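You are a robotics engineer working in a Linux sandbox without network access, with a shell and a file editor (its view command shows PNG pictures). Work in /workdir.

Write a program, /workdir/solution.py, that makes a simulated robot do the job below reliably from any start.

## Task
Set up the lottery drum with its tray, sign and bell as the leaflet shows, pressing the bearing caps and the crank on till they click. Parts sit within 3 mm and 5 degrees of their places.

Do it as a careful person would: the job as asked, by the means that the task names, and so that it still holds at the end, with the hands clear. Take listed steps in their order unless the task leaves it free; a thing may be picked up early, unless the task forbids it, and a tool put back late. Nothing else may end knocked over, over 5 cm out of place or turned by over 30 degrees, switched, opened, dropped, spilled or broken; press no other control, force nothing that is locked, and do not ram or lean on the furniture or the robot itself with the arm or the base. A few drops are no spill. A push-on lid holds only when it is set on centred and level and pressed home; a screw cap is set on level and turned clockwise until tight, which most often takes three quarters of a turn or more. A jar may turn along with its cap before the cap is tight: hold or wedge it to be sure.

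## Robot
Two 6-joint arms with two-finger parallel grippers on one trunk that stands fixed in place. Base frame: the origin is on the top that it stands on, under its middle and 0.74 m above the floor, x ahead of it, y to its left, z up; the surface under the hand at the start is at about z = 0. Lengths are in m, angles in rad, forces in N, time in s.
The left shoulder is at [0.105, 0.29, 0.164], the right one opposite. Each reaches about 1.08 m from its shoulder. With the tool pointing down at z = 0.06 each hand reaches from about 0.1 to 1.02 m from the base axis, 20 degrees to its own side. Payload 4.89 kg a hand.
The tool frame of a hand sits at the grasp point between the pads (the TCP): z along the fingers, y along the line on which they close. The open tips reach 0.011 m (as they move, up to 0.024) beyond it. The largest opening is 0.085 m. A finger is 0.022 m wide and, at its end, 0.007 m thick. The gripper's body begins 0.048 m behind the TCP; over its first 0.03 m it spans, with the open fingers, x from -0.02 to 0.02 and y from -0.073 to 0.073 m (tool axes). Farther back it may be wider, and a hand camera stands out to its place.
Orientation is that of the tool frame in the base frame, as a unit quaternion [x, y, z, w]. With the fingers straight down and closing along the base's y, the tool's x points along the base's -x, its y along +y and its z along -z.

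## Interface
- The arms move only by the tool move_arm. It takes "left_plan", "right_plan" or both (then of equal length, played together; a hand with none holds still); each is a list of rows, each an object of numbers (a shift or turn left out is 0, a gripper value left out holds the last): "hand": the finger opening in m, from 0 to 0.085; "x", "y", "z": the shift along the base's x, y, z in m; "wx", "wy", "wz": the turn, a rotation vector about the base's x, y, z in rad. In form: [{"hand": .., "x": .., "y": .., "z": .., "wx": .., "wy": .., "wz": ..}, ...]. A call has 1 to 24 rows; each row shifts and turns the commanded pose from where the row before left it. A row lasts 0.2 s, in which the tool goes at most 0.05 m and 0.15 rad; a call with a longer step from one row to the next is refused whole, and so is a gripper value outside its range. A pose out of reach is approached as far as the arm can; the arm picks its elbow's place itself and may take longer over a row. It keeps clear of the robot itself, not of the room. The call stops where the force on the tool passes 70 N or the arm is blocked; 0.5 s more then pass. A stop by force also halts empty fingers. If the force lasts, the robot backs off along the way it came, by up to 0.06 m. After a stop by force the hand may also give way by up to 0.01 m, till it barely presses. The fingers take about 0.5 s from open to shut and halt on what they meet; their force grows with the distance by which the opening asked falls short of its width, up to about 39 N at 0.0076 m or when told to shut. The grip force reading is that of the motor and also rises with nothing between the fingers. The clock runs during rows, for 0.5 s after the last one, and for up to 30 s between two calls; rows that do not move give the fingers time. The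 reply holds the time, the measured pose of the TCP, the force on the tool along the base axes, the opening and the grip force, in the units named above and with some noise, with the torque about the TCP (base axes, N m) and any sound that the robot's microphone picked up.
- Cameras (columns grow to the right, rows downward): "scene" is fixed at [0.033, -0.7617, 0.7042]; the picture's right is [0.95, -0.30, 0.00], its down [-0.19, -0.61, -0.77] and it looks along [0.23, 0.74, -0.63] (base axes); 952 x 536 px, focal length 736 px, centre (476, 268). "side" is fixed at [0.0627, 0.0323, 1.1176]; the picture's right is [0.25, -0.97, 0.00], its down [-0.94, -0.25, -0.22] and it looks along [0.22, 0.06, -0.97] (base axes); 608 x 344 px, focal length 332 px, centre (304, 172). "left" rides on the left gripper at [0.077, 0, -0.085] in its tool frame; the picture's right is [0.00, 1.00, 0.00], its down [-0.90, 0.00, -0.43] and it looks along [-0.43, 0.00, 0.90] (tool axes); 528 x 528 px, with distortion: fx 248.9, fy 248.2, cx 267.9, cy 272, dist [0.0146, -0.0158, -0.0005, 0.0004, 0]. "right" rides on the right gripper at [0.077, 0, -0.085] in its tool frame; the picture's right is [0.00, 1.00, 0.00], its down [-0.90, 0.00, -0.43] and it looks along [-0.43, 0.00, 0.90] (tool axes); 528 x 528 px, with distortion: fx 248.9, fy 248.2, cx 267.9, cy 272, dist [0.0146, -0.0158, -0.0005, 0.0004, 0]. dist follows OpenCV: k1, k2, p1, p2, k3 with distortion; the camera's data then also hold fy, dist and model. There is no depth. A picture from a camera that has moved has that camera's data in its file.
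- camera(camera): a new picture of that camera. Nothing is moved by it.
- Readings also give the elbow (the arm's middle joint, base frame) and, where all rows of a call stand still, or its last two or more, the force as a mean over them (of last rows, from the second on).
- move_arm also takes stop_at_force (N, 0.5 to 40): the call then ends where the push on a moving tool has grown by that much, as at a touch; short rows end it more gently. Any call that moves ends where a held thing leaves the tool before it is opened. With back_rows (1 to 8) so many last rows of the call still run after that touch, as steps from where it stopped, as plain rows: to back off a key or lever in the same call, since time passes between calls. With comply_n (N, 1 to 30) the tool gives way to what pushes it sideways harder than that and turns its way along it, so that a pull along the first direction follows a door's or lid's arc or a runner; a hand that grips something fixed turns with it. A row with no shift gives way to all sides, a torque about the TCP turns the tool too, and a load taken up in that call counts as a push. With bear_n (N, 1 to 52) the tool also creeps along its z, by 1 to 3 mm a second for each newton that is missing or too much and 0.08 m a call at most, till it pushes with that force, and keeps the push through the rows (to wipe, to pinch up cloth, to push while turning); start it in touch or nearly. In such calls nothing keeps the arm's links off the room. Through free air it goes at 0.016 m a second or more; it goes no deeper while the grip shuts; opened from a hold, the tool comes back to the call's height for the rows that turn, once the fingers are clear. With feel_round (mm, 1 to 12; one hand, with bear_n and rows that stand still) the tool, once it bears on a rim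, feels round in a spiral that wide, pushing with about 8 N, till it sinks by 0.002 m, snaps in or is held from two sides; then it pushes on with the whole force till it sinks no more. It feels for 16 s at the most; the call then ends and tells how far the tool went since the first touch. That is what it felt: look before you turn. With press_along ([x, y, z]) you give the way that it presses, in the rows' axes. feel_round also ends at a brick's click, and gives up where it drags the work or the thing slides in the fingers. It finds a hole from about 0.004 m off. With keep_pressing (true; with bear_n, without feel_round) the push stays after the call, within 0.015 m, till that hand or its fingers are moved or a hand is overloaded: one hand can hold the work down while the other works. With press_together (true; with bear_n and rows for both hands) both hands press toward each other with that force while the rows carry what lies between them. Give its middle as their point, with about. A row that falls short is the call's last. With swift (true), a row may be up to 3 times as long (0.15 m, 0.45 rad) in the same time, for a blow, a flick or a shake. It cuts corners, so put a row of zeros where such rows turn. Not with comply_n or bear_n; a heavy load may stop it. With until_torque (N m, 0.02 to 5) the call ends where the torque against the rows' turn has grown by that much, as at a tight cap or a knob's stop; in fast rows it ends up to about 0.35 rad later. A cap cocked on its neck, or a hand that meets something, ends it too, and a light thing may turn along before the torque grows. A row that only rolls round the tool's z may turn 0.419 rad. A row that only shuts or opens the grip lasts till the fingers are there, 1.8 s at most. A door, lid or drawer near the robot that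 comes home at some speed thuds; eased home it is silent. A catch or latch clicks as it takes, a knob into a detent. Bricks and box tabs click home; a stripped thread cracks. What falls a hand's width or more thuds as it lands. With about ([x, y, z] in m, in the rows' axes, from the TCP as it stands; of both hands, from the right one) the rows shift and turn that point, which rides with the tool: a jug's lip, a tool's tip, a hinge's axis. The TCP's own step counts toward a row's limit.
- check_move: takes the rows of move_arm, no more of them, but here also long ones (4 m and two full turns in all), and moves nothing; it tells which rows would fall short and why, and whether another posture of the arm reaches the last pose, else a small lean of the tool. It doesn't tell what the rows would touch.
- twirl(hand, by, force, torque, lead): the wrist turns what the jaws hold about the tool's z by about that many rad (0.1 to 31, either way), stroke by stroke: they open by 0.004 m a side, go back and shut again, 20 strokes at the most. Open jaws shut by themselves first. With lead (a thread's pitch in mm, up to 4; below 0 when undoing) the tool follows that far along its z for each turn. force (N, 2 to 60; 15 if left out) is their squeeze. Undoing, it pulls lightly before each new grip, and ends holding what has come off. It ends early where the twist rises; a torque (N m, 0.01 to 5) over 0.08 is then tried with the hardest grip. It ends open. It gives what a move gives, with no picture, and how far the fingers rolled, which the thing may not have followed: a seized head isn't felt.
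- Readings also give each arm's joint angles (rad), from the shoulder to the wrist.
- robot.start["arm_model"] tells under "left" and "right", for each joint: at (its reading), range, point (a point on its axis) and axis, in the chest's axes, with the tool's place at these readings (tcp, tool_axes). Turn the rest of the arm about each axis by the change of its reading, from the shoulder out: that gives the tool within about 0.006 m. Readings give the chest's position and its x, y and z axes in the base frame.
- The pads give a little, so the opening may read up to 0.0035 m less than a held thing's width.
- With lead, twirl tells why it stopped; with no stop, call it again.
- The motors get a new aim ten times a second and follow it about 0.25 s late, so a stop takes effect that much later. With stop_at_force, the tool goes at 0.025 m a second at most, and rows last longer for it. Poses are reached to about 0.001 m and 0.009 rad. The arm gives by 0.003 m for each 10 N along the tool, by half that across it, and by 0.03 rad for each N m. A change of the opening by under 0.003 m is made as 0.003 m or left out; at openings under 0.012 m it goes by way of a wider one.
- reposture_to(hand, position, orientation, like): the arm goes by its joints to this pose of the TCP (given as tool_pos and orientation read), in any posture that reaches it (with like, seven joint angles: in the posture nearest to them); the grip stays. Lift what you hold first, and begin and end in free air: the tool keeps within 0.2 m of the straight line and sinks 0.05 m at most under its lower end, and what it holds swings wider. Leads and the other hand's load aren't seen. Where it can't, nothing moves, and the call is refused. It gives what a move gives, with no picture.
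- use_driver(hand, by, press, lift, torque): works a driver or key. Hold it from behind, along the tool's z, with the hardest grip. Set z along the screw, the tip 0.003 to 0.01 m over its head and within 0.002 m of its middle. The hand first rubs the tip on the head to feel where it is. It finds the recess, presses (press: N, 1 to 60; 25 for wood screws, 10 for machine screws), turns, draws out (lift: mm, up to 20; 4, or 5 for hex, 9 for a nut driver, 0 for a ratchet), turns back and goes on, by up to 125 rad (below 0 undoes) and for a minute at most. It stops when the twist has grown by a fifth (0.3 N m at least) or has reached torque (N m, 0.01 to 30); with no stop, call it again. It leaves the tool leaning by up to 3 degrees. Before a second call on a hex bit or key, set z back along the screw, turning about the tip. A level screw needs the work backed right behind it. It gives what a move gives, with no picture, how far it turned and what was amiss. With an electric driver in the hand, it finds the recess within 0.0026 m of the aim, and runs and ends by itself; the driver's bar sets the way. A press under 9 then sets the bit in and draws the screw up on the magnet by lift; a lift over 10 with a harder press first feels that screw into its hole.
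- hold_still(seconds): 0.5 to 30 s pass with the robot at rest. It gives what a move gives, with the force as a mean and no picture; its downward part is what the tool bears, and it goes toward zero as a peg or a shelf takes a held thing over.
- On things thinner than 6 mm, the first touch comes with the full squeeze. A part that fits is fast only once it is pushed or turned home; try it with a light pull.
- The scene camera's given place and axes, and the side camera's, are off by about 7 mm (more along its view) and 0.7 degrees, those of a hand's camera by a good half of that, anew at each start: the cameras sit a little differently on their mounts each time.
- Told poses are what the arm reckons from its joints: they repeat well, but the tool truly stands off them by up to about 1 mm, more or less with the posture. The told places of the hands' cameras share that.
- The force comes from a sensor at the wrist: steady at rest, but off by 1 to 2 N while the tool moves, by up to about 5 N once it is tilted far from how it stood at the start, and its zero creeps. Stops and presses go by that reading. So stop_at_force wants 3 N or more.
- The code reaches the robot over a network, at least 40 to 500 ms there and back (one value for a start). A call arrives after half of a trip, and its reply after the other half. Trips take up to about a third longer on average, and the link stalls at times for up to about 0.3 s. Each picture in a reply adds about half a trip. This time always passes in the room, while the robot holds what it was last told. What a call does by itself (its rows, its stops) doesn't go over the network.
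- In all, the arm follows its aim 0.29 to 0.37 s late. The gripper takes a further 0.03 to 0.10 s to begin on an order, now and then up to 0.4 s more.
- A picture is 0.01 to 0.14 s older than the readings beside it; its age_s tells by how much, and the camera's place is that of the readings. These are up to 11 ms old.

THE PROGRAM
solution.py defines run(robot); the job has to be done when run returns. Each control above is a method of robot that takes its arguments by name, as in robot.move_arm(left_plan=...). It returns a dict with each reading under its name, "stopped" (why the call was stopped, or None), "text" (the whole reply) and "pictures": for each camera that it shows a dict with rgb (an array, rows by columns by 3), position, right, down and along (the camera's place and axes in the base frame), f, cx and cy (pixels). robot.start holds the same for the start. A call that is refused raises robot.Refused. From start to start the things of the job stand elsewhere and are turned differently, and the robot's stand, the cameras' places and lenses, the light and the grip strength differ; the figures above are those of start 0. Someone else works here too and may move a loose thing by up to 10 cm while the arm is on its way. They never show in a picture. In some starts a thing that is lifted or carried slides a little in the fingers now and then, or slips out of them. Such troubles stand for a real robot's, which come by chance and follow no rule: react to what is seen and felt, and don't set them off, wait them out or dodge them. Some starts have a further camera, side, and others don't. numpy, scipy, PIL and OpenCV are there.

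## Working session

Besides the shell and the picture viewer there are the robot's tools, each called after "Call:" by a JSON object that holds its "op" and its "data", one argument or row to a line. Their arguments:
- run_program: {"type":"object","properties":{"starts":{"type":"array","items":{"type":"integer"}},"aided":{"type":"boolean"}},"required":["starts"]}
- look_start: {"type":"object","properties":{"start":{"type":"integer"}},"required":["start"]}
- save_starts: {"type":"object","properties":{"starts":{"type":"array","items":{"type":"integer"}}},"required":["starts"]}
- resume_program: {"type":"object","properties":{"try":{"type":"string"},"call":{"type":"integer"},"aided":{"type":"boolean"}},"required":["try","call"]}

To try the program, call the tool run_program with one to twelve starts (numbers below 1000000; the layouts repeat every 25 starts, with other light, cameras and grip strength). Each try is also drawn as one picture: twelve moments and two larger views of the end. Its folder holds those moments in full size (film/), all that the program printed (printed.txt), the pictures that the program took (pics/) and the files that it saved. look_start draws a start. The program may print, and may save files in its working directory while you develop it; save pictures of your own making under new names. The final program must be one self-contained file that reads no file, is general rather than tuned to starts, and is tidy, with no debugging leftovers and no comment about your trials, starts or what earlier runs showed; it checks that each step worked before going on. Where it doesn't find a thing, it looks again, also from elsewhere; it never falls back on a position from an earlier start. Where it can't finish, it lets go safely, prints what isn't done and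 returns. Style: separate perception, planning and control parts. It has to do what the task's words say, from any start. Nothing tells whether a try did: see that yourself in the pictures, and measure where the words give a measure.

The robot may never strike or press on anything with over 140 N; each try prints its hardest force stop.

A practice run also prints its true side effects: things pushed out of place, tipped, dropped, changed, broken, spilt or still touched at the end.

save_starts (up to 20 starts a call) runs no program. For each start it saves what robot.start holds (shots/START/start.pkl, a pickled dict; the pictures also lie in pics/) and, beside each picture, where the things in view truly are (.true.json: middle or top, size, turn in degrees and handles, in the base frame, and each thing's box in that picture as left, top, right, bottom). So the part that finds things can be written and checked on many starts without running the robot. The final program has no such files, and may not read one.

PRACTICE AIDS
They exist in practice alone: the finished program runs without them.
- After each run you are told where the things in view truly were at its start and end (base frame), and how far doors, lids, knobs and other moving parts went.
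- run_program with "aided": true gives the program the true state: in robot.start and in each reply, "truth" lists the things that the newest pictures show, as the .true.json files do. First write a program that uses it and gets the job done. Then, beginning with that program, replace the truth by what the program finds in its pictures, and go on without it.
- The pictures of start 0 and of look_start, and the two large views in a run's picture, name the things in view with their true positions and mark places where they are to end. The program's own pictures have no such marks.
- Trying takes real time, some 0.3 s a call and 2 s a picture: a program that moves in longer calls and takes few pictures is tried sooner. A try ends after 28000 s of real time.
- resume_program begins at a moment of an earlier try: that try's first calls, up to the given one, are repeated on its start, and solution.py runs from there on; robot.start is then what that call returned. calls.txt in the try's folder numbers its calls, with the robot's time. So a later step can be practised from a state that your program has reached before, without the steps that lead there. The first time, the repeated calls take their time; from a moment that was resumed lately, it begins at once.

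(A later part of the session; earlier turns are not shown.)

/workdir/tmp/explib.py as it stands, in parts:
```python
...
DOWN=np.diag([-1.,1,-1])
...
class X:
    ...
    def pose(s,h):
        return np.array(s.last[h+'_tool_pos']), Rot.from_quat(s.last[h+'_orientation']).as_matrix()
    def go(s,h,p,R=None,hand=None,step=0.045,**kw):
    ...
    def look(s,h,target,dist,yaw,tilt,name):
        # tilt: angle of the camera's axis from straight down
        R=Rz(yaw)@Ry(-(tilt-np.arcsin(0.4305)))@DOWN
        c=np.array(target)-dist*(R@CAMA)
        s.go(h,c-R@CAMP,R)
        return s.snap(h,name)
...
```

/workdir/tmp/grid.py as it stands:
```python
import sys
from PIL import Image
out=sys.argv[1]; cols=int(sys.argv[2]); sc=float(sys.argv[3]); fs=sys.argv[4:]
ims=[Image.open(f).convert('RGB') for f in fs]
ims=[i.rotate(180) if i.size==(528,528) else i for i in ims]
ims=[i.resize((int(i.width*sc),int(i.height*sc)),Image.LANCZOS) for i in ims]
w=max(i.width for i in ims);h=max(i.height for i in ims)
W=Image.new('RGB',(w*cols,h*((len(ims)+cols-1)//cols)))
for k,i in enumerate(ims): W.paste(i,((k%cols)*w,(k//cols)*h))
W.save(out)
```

View /workdir/tmp/l0.png

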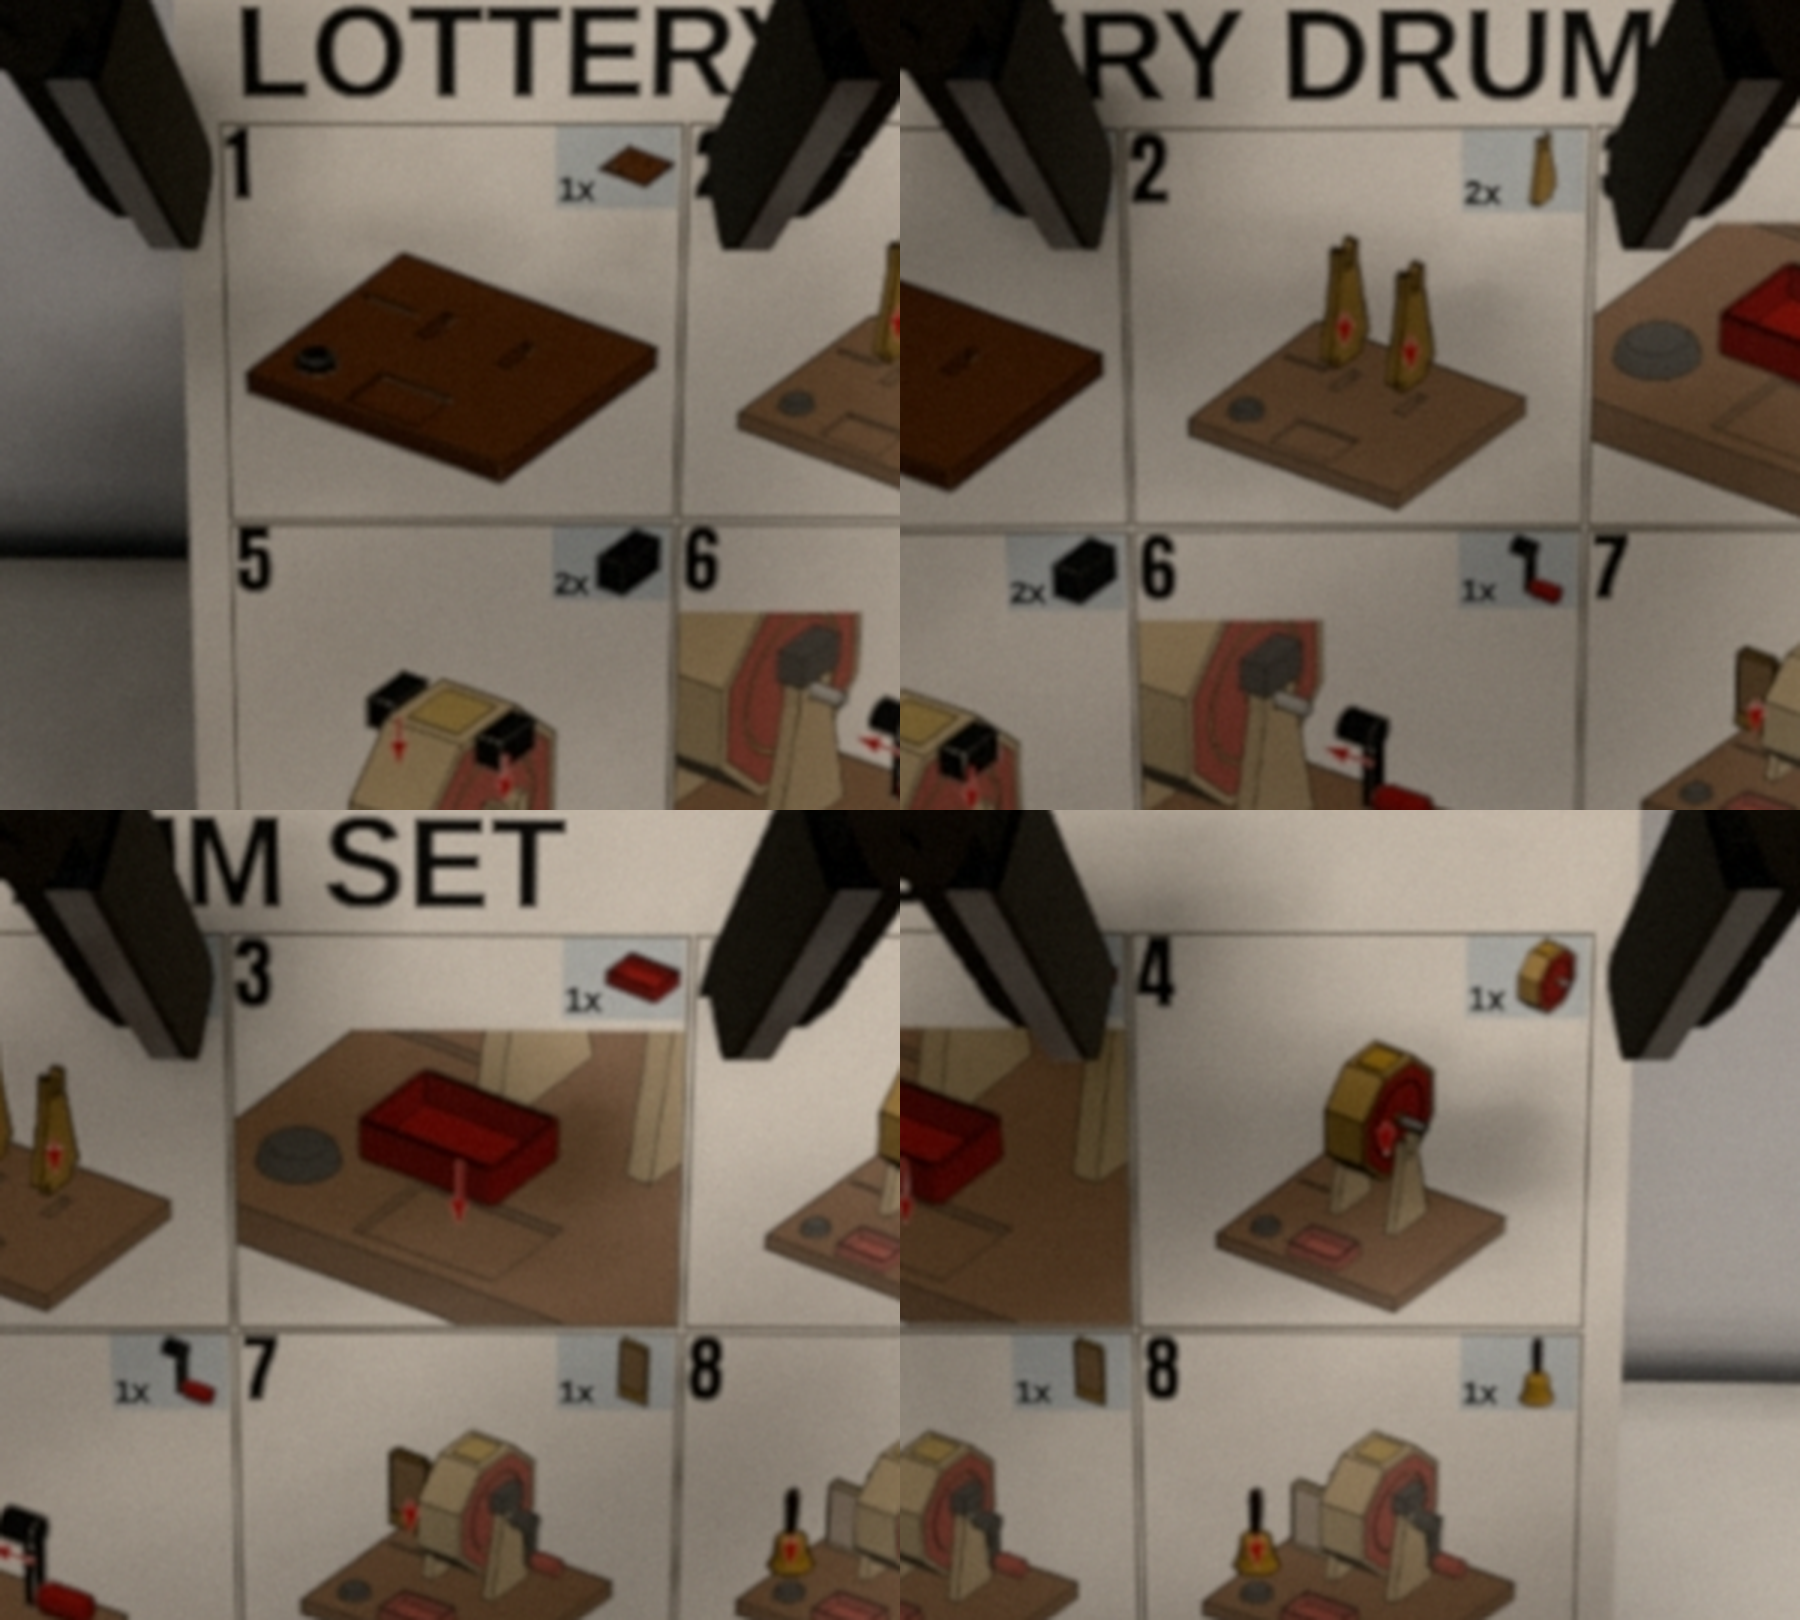

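View /workdir/tmp/l1.png

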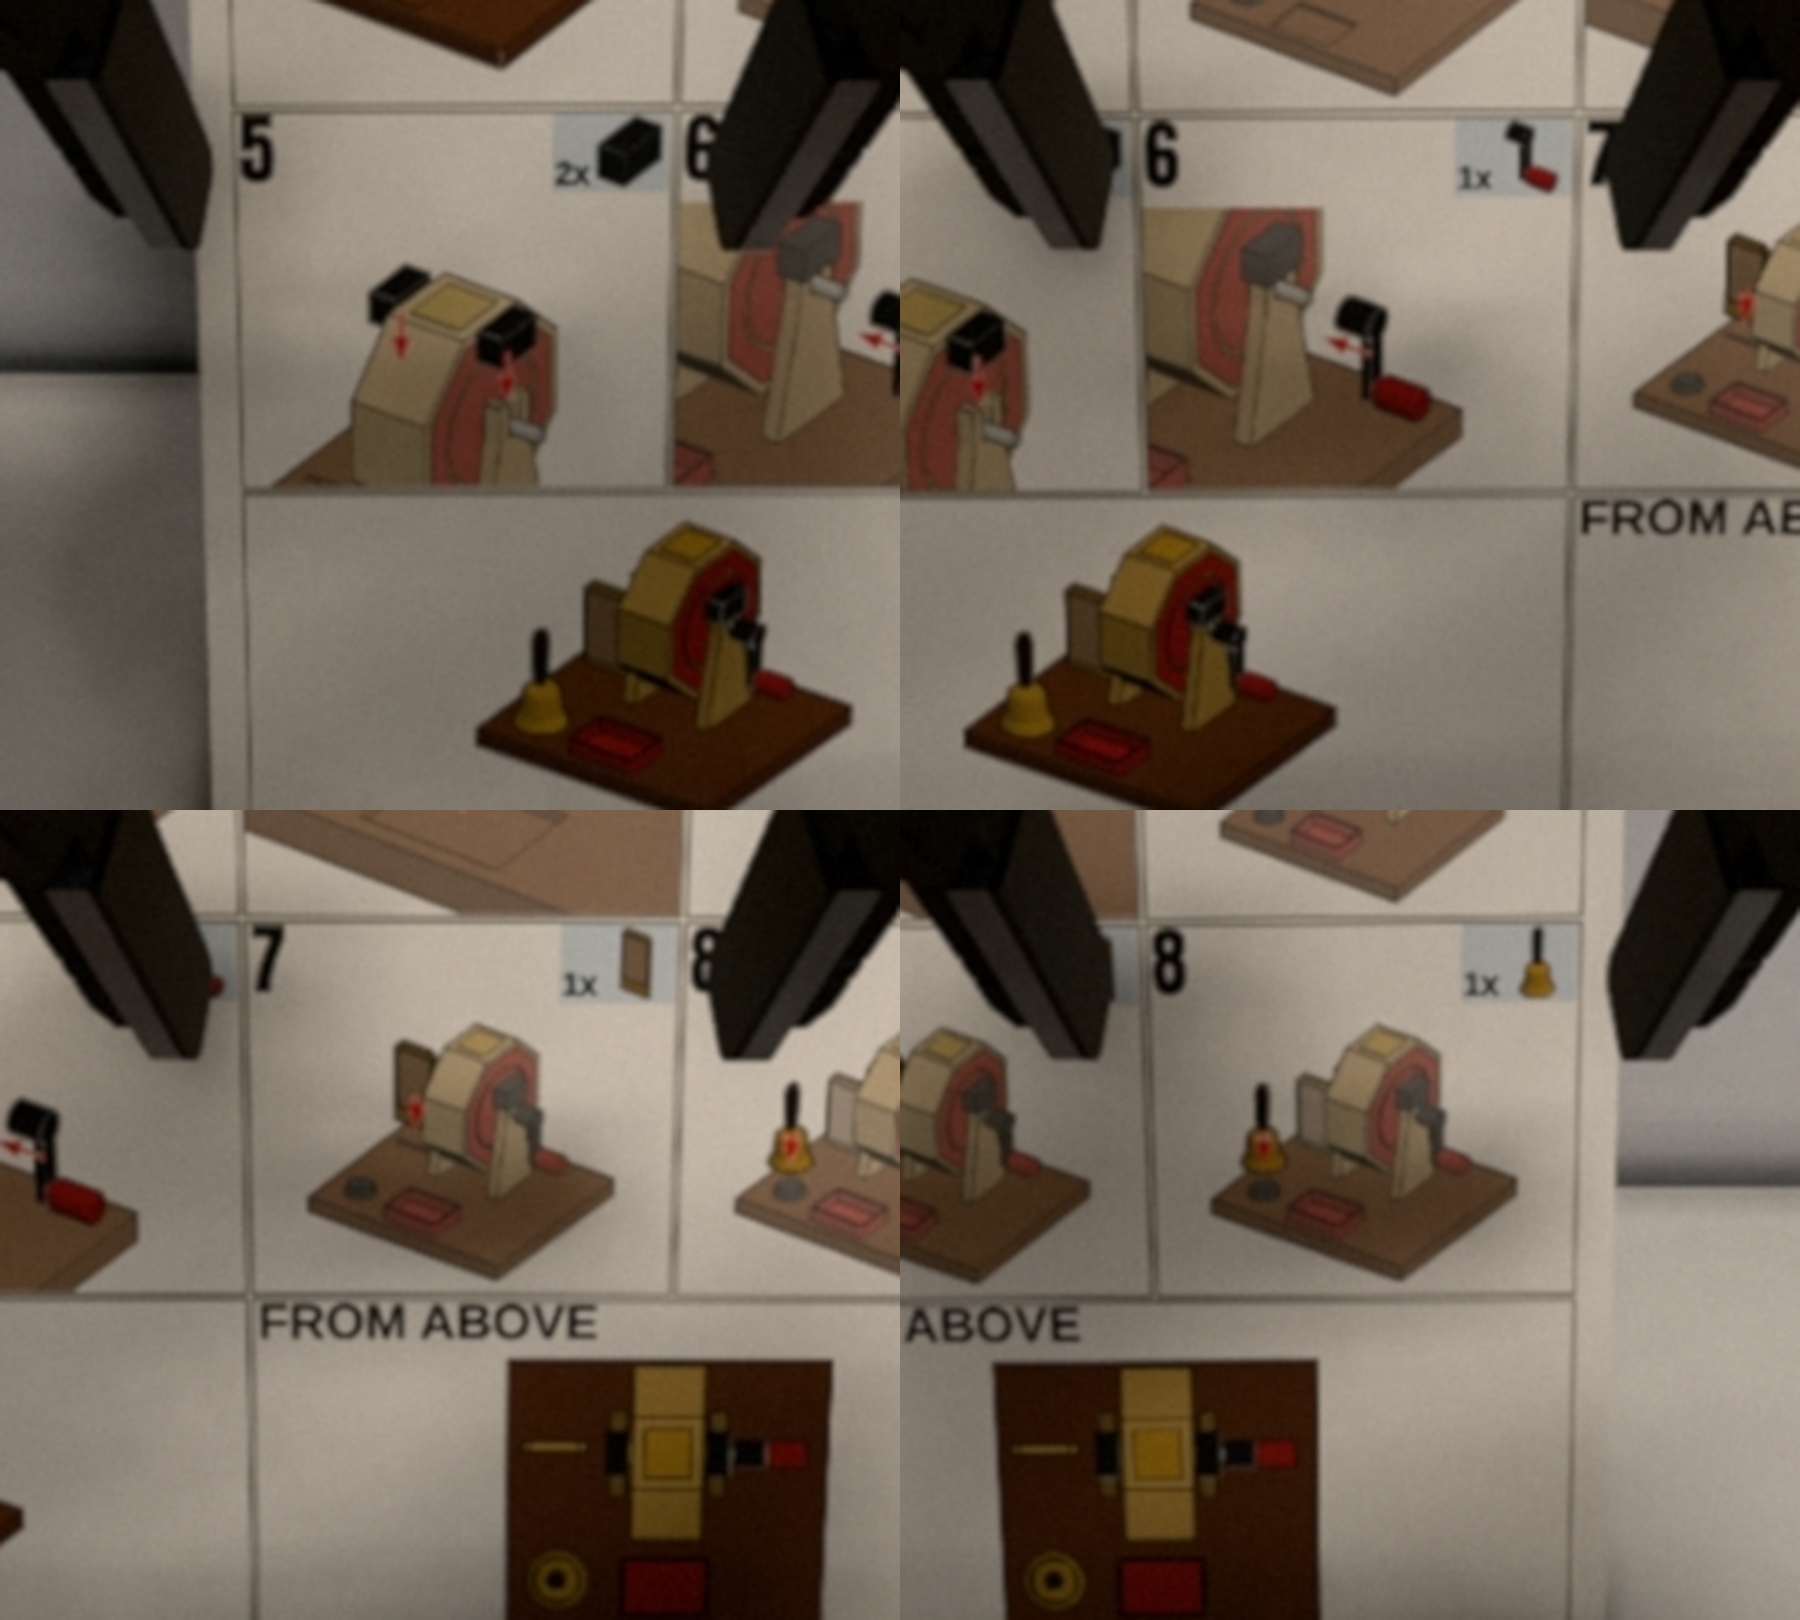

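View /workdir/tmp/l2.png

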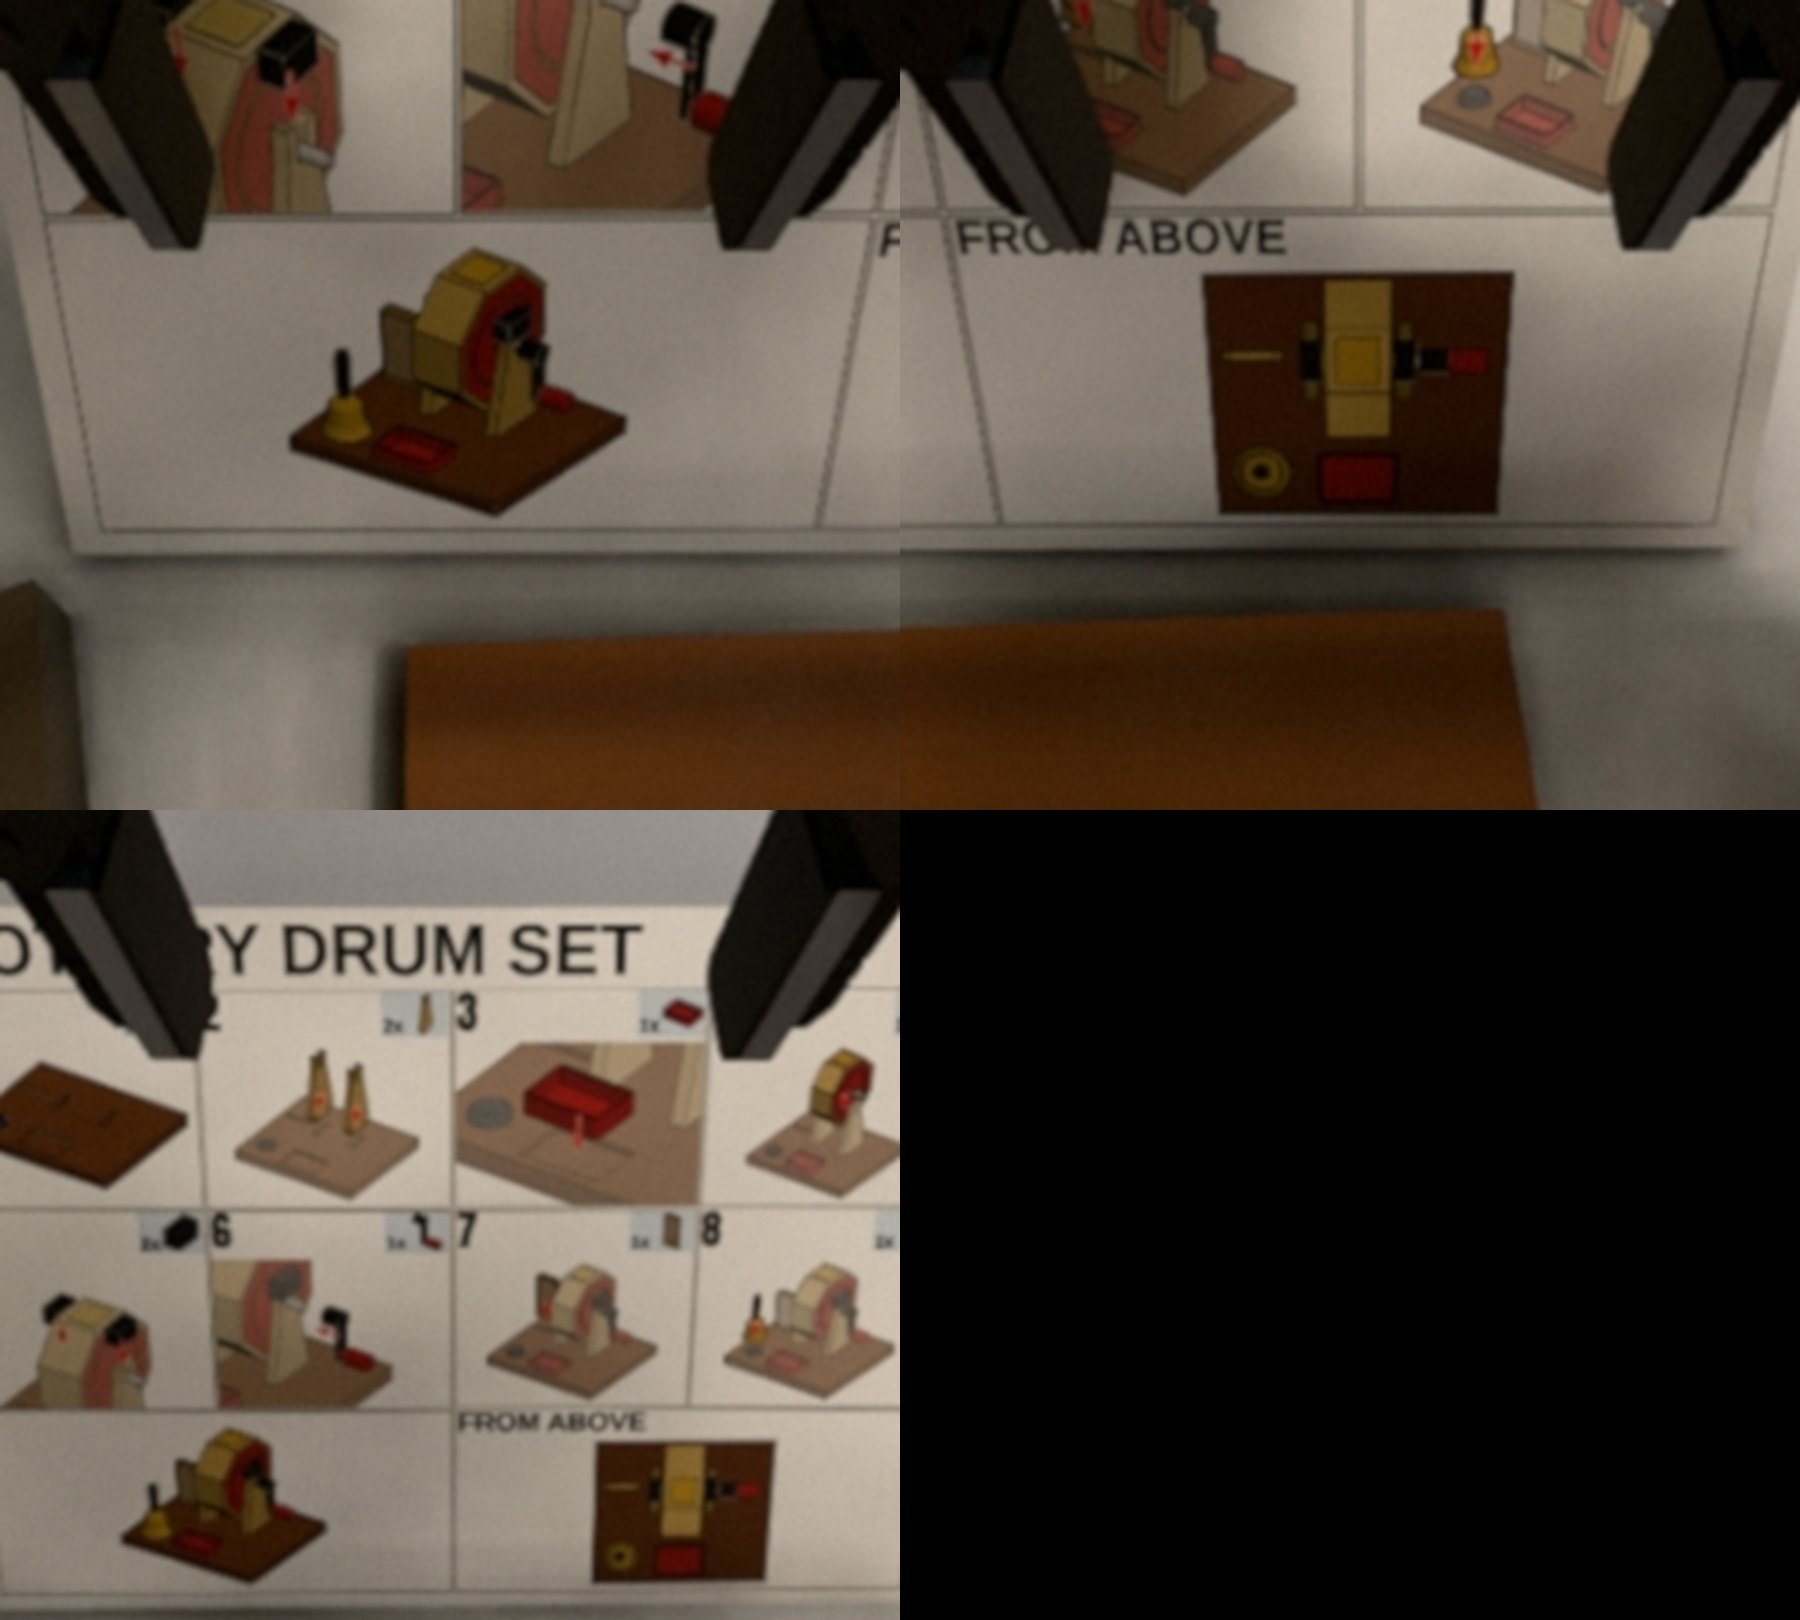

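View /workdir/runs/003_start0/film.png

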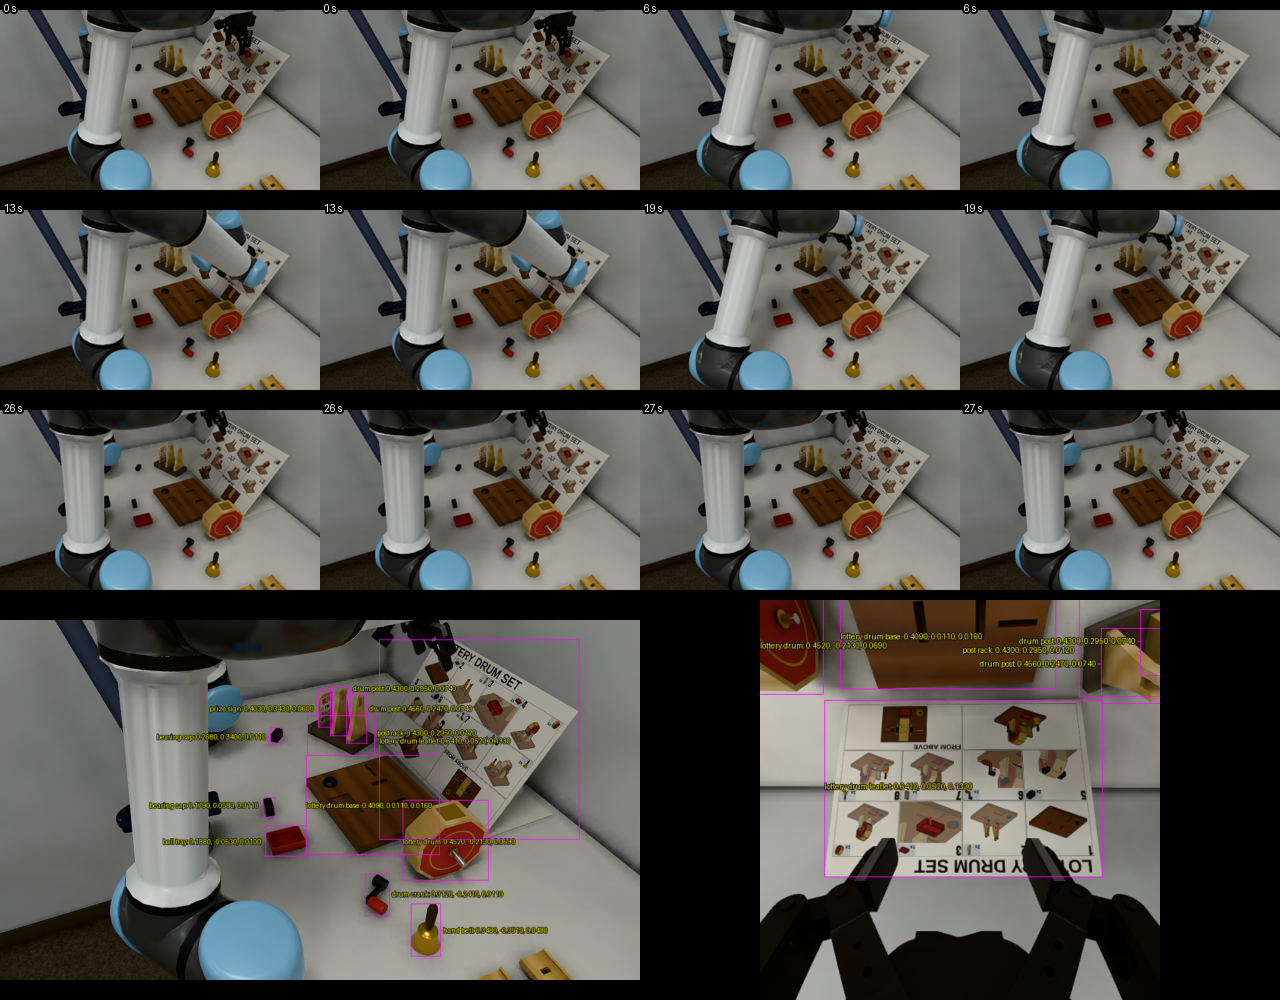

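```bash
cd /workdir; cat tmp/explib.py > solution.py; cat >> solution.py <<'E'
def run(robot):
    x=X(robot); D=np.radians
    def up(h):
        p,R=x.pose(h); x.go(h,[p[0],p[1],0.27])
    x.go('right',[0.42,-0.03,0.3])
    B=np.array([0.409,0.011,0.02])
    x.look('right',B+[0.0,0,0],0.26,D(8),D(10),'base0')
    x.look('right',B+[0.045,0.0,0],0.15,D(8),D(0),'base1')
    x.look('right',B+[0.04,0.07,0],0.15,D(8),D(0),'base2')
    x.look('right',B+[-0.07,0.04,0],0.15,D(8),D(0),'base3')
    x.look('right',B+[-0.07,0.04,0],0.15,D(8),D(40),'base4')
    x.look('right',B+[0.04,0.0,0],0.15,D(8),D(35),'base5')
    up('right')
    x.look('right',B+[0.04,0.0,0],0.17,D(98),D(30),'base6')
    x.look('right',B+[0.02,0.0,0],0.26,D(98),D(10),'base7')
    up('right')
    Dr=np.array([0.452,-0.213,0.069])
    x.look('right',Dr+[0,0,0.07],0.2,D(92),D(0),'drum0')
    x.look('right',Dr+[0,-0.03,0.0],0.22,D(92),D(50),'drum1')
    up('right')
    x.look('right',Dr+[0,0,0.07],0.2,D(2),D(0),'drum2')
    x.look('right',Dr+[0,-0.06,0.0],0.24,D(2),D(10),'drum3')
    x.look('right',Dr+[0,0.06,0.0],0.24,D(2),D(10),'drum4')
    up('right')
    x.look('right',Dr+[0,0.03,0.0],0.22,D(-88),D(45),'drum5')
    up('right')
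    C=np.array([0.312,-0.241,0.011])
    x.look('right',C,0.15,D(-60),D(5),'crank0')
    x.look('right',C,0.15,D(-60),D(45),'crank1')
    x.look('right',C,0.16,D(-60),D(62),'crank2')
    up('right')
    x.look('right',C,0.15,D(0),D(5),'crank3')
    x.look('right',C,0.15,D(30),D(45),'crank4')
    up('right')
    x.look('right',[0.348,-0.351,0.05],0.19,D(-30),D(50),'bell0')
    up('right')
    x.look('right',[0.188,-0.053,0.02],0.15,D(0),D(0),'tray0')
    x.look('right',[0.179,0.058,0.02],0.15,D(0),D(0),'cap0')
    x.look('right',[0.179,0.058,0.02],0.15,D(30),D(25),'cap1')
    up('right')
    x.go('right',[0.4,-0.3,0.3],DOWN)
    P=np.array([0.43,0.295,0.1])
    x.go('left',[0.4,0.35,0.3])
    x.look('left',P+[0,0,0.04],0.16,D(29),D(0),'post0')
    x.look('left',P,0.21,D(29),D(45),'post1')
    up('left')
    x.look('left',P,0.24,D(-61),D(50),'post2')
    x.look('left',P+[-0.027,0.048,-0.02],0.17,D(-61),D(65),'post3')
    up('left')
    x.look('left',P,0.22,D(-20),D(45),'post4')
    up('left')
    x.look('left',P+[0.026,-0.048,-0.01],0.19,D(110),D(55),'post5')
    up('left')
E
```

```text
(no output)
```

Call:
{"op": "run_program", "data": {
  "starts": [0],
  "aided": true
}}

```text
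start 0: the program ran to its end; ended at 110 s after 74 calls; force stops 3, the hardest at 187 N; side effects: none; picture: runs/004_start0/film.png
truly, at the start (base frame, m): lottery drum base middle [0.409, 0.011, 0.016], turned -82.0 degrees; drum post middle [0.43, 0.295, 0.074], turned 29.0 degrees; drum post middle [0.456, 0.247, 0.074], turned 29.0 degrees; lottery drum middle [0.452, -0.213, 0.069], turned 92.0 degrees; ball tray middle [0.188, -0.053, 0.01], turned 2.0 degrees; hand bell middle [0.348, -0.351, 0.048], turned -112.0 degrees; prize sign middle [0.403, 0.343, 0.06], turned 29.0 degrees; bearing cap middle [0.179, 0.058, 0.011], turned -93.0 degrees; bearing cap middle [0.268, 0.34, 0.011], turned -128.0 degrees; drum crank middle [0.312, -0.241, 0.011], turned -150.0 degrees; lottery drum leaflet middle [0.641, 0.052, 0.133], turned -84.0 degrees; post rack middle [0.43, 0.295, 0.012], turned -61.0 degrees
truly, at the end (base frame, m): lottery drum base middle [0.409, 0.011, 0.016], turned -82.0 degrees; drum post middle [0.43, 0.295, 0.074], turned 29.0 degrees; drum post middle [0.456, 0.247, 0.074], turned 29.0 degrees; lottery drum middle [0.418, -0.223, 0.069], turned 3.0 degrees; ball tray middle [0.188, -0.053, 0.01], turned 2.0 degrees; hand bell middle [0.348, -0.351, 0.048], turned -112.0 degrees; prize sign middle [0.403, 0.343, 0.06], turned 29.0 degrees; bearing cap middle [0.179, 0.058, 0.011], turned -93.0 degrees; bearing cap middle [0.268, 0.34, 0.011], turned -128.0 degrees; drum crank middle [0.312, -0.241, 0.011], turned -150.0 degrees; post rack middle [0.43, 0.295, 0.012], turned -61.0 degrees; lottery drum leaflet middle [0.641, 0.052, 0.133], turned -84.0 degrees; stand shelf middle [0.412, -0.544, 0.021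], turned -84.0 degrees; stand shelf middle [0.497, -0.536, 0.021], turned -84.0 degrees; shelf rest middle [0.412, -0.544, 0.007], turned -84.0 degrees; stand shelf middle [0.328, -0.552, 0.021], turned -84.0 degrees
in row 7 (right hand): the force on the tool passed its limit at 114 N (the readings are from after the stop); the commanded pose is now the measured one
go right [ 0.3266 -0.2664  0.0538] err [39.9 43.1 87.7] [-10.05  -7.    -7.65] [] 50.2
STOP stopped in row 4 (right hand): the force on the tool passed its limit at 187 N (the readings are from after the stop); the commanded pose is now the measured one
go right [ 0.3094 -0.2366  0.0626] err [23.6  7.4 42.5] [12.18  2.   -2.2 ] [] 52.5
go right [ 0.2976 -0.216   0.0636] err [ 0.1 -0.2  0.5] [-0.08  0.01 -0.33] [] 54.9
go right [ 0.2977 -0.2162  0.27  ] err [ 0.3  0.1 -0.1] [0.17 0.07 0.07] [] 57.4
STOP stopped in row 11 (right hand): the force on the tool passed its limit at 70 N (the readings are from after the stop); the commanded pose is now the measured one
go right [ 0.3413 -0.241   0.0538] err [-10.8   7.   60. ] [ -6.37 -13.14 -13.24] [] 60.2
go right [ 0.3076 -0.2436  0.0626] err [3.2 0.9 7.4] [-1.29  3.34 -5.93] [] 63.2
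go right [ 0.3108 -0.2427  0.27  ] err [-0.5  0.4 -0.7] [ 0.16 -0.21  0.03] [] 65.8
go right [ 0.3132 -0.3309  0.1267] err [-0.1 -0.6  0.1] [-0.03  0.    0.1 ] [] 68.1
go right [ 0.3131 -0.3315  0.27  ] err [ 0.1  0.3 -0.2] [ 0.08 -0.02  0.13] [] 70.4
go right [ 0.2209 -0.053   0.0601] err [-0.9 -0.5 -0.2] [-0.3   0.04 -0.28] [] 73.2
go right [0.2119 0.058  0.0601] err [-0.3  0.1  0.3] [0.03 0.04 0.11] [] 75.6
go right [0.1901 0.0644 0.0703] err [0.6 0.3 0.6] [0.1  0.12 0.16] [] 78.2
go right [0.1907 0.0647 0.27  ] err [ 0.2 -0.1 -0.1] [ 0.14 -0.08  0.11] [] 80.7
go right [ 0.4 -0.3  0.3] err [-0.5 -0.5 -0.5] [0.   0.23 0.11] [] 83.7
go left [0.4  0.35 0.3 ] err [-0.4  0.4 -0.2] [ 0.11 -0.11  0.  ] [] 85.5
go left [0.4588 0.311  0.1901] err [-0.5 -1.2 -0.1] [-0.09 -0.12 -0.13] [] 87.5
go left [0.3884 0.272  0.1941] err [0.8 0.8 0.1] [-0.32  0.14 -0.01] [] 90.2
go left [0.3892 0.2728 0.27  ] err [-0.1  0.1 -0.1] [-0.    0.02 -0.03] [] 92.2
go left [0.3919 0.3637 0.2089] err [-0.3 -0.1 -0.1] [ 0.   -0.15  0.03] [] 95.5
go left [0.3833 0.3785 0.1352] err [-0.  -0.3  0.6] [-0.07 -0.31  0.27] [] 97.5
go left [0.3833 0.3782 0.27  ] err [-0.2  0.  -1. ] [0.13 0.22 0.02] [] 99.6
go left [0.3787 0.3137 0.2011] err [0.1 0.4 0.6] [-0.26  0.12 -0.16] [] 101.8
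go left [0.3788 0.3141 0.27  ] err [ 0.2  0.  -0.2] [ 0.02 -0.   -0.11] [] 103.8
go left [0.472  0.2031 0.1629] err [ 0.5  0.  -0.4] [0.47 0.01 0.11] [] 108.1
go left [0.4725 0.2031 0.27  ] err [0.5 0.4 0.5] [-0.06 -0.09 -0.02] [] 110.3
```

```bash
cd /workdir; R=runs/004_start0; python3 tmp/grid.py tmp/a.png 3 1.2 $R/base{0,1,2,3,4,5}.png;  python3 tmp/grid.py tmp/b.png 3 1.2 $R/drum{0,1,2,3,4,5}.png; python3 tmp/grid.py tmp/c.png 3 1.2 $R/post{0,1,2,3,4,5}.png; python3 tmp/grid.py tmp/d.png 3 1.2 $R/crank{0,1,2,3,4}.png $R/bell0.png $R/tray0.png $R/cap{0,1}.png; grep -n STOP -B1 -A1 $R/printed.txt | head -20
```

```text
20-go right [ 0.4501 -0.1286  0.27  ] err [0.3 0.2 0.1] [ 0.08  0.08 -0.01] [] 47.4
21:STOP stopped in row 7 (right hand): the force on the tool passed its limit at 114 N (the readings are from after the stop); the commanded pose is now the measured one
22-go right [ 0.3266 -0.2664  0.0538] err [39.9 43.1 87.7] [-10.05  -7.    -7.65] [] 50.2
23:STOP stopped in row 4 (right hand): the force on the tool passed its limit at 187 N (the readings are from after the stop); the commanded pose is now the measured one
24-go right [ 0.3094 -0.2366  0.0626] err [23.6  7.4 42.5] [12.18  2.   -2.2 ] [] 52.5
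--
26-go right [ 0.2977 -0.2162  0.27  ] err [ 0.3  0.1 -0.1] [0.17 0.07 0.07] [] 57.4
27:STOP stopped in row 11 (right hand): the force on the tool passed its limit at 70 N (the readings are from after the stop); the commanded pose is now the measured one
28-go right [ 0.3413 -0.241   0.0538] err [-10.8   7.   60. ] [ -6.37 -13.14 -13.24] [] 60.2
```

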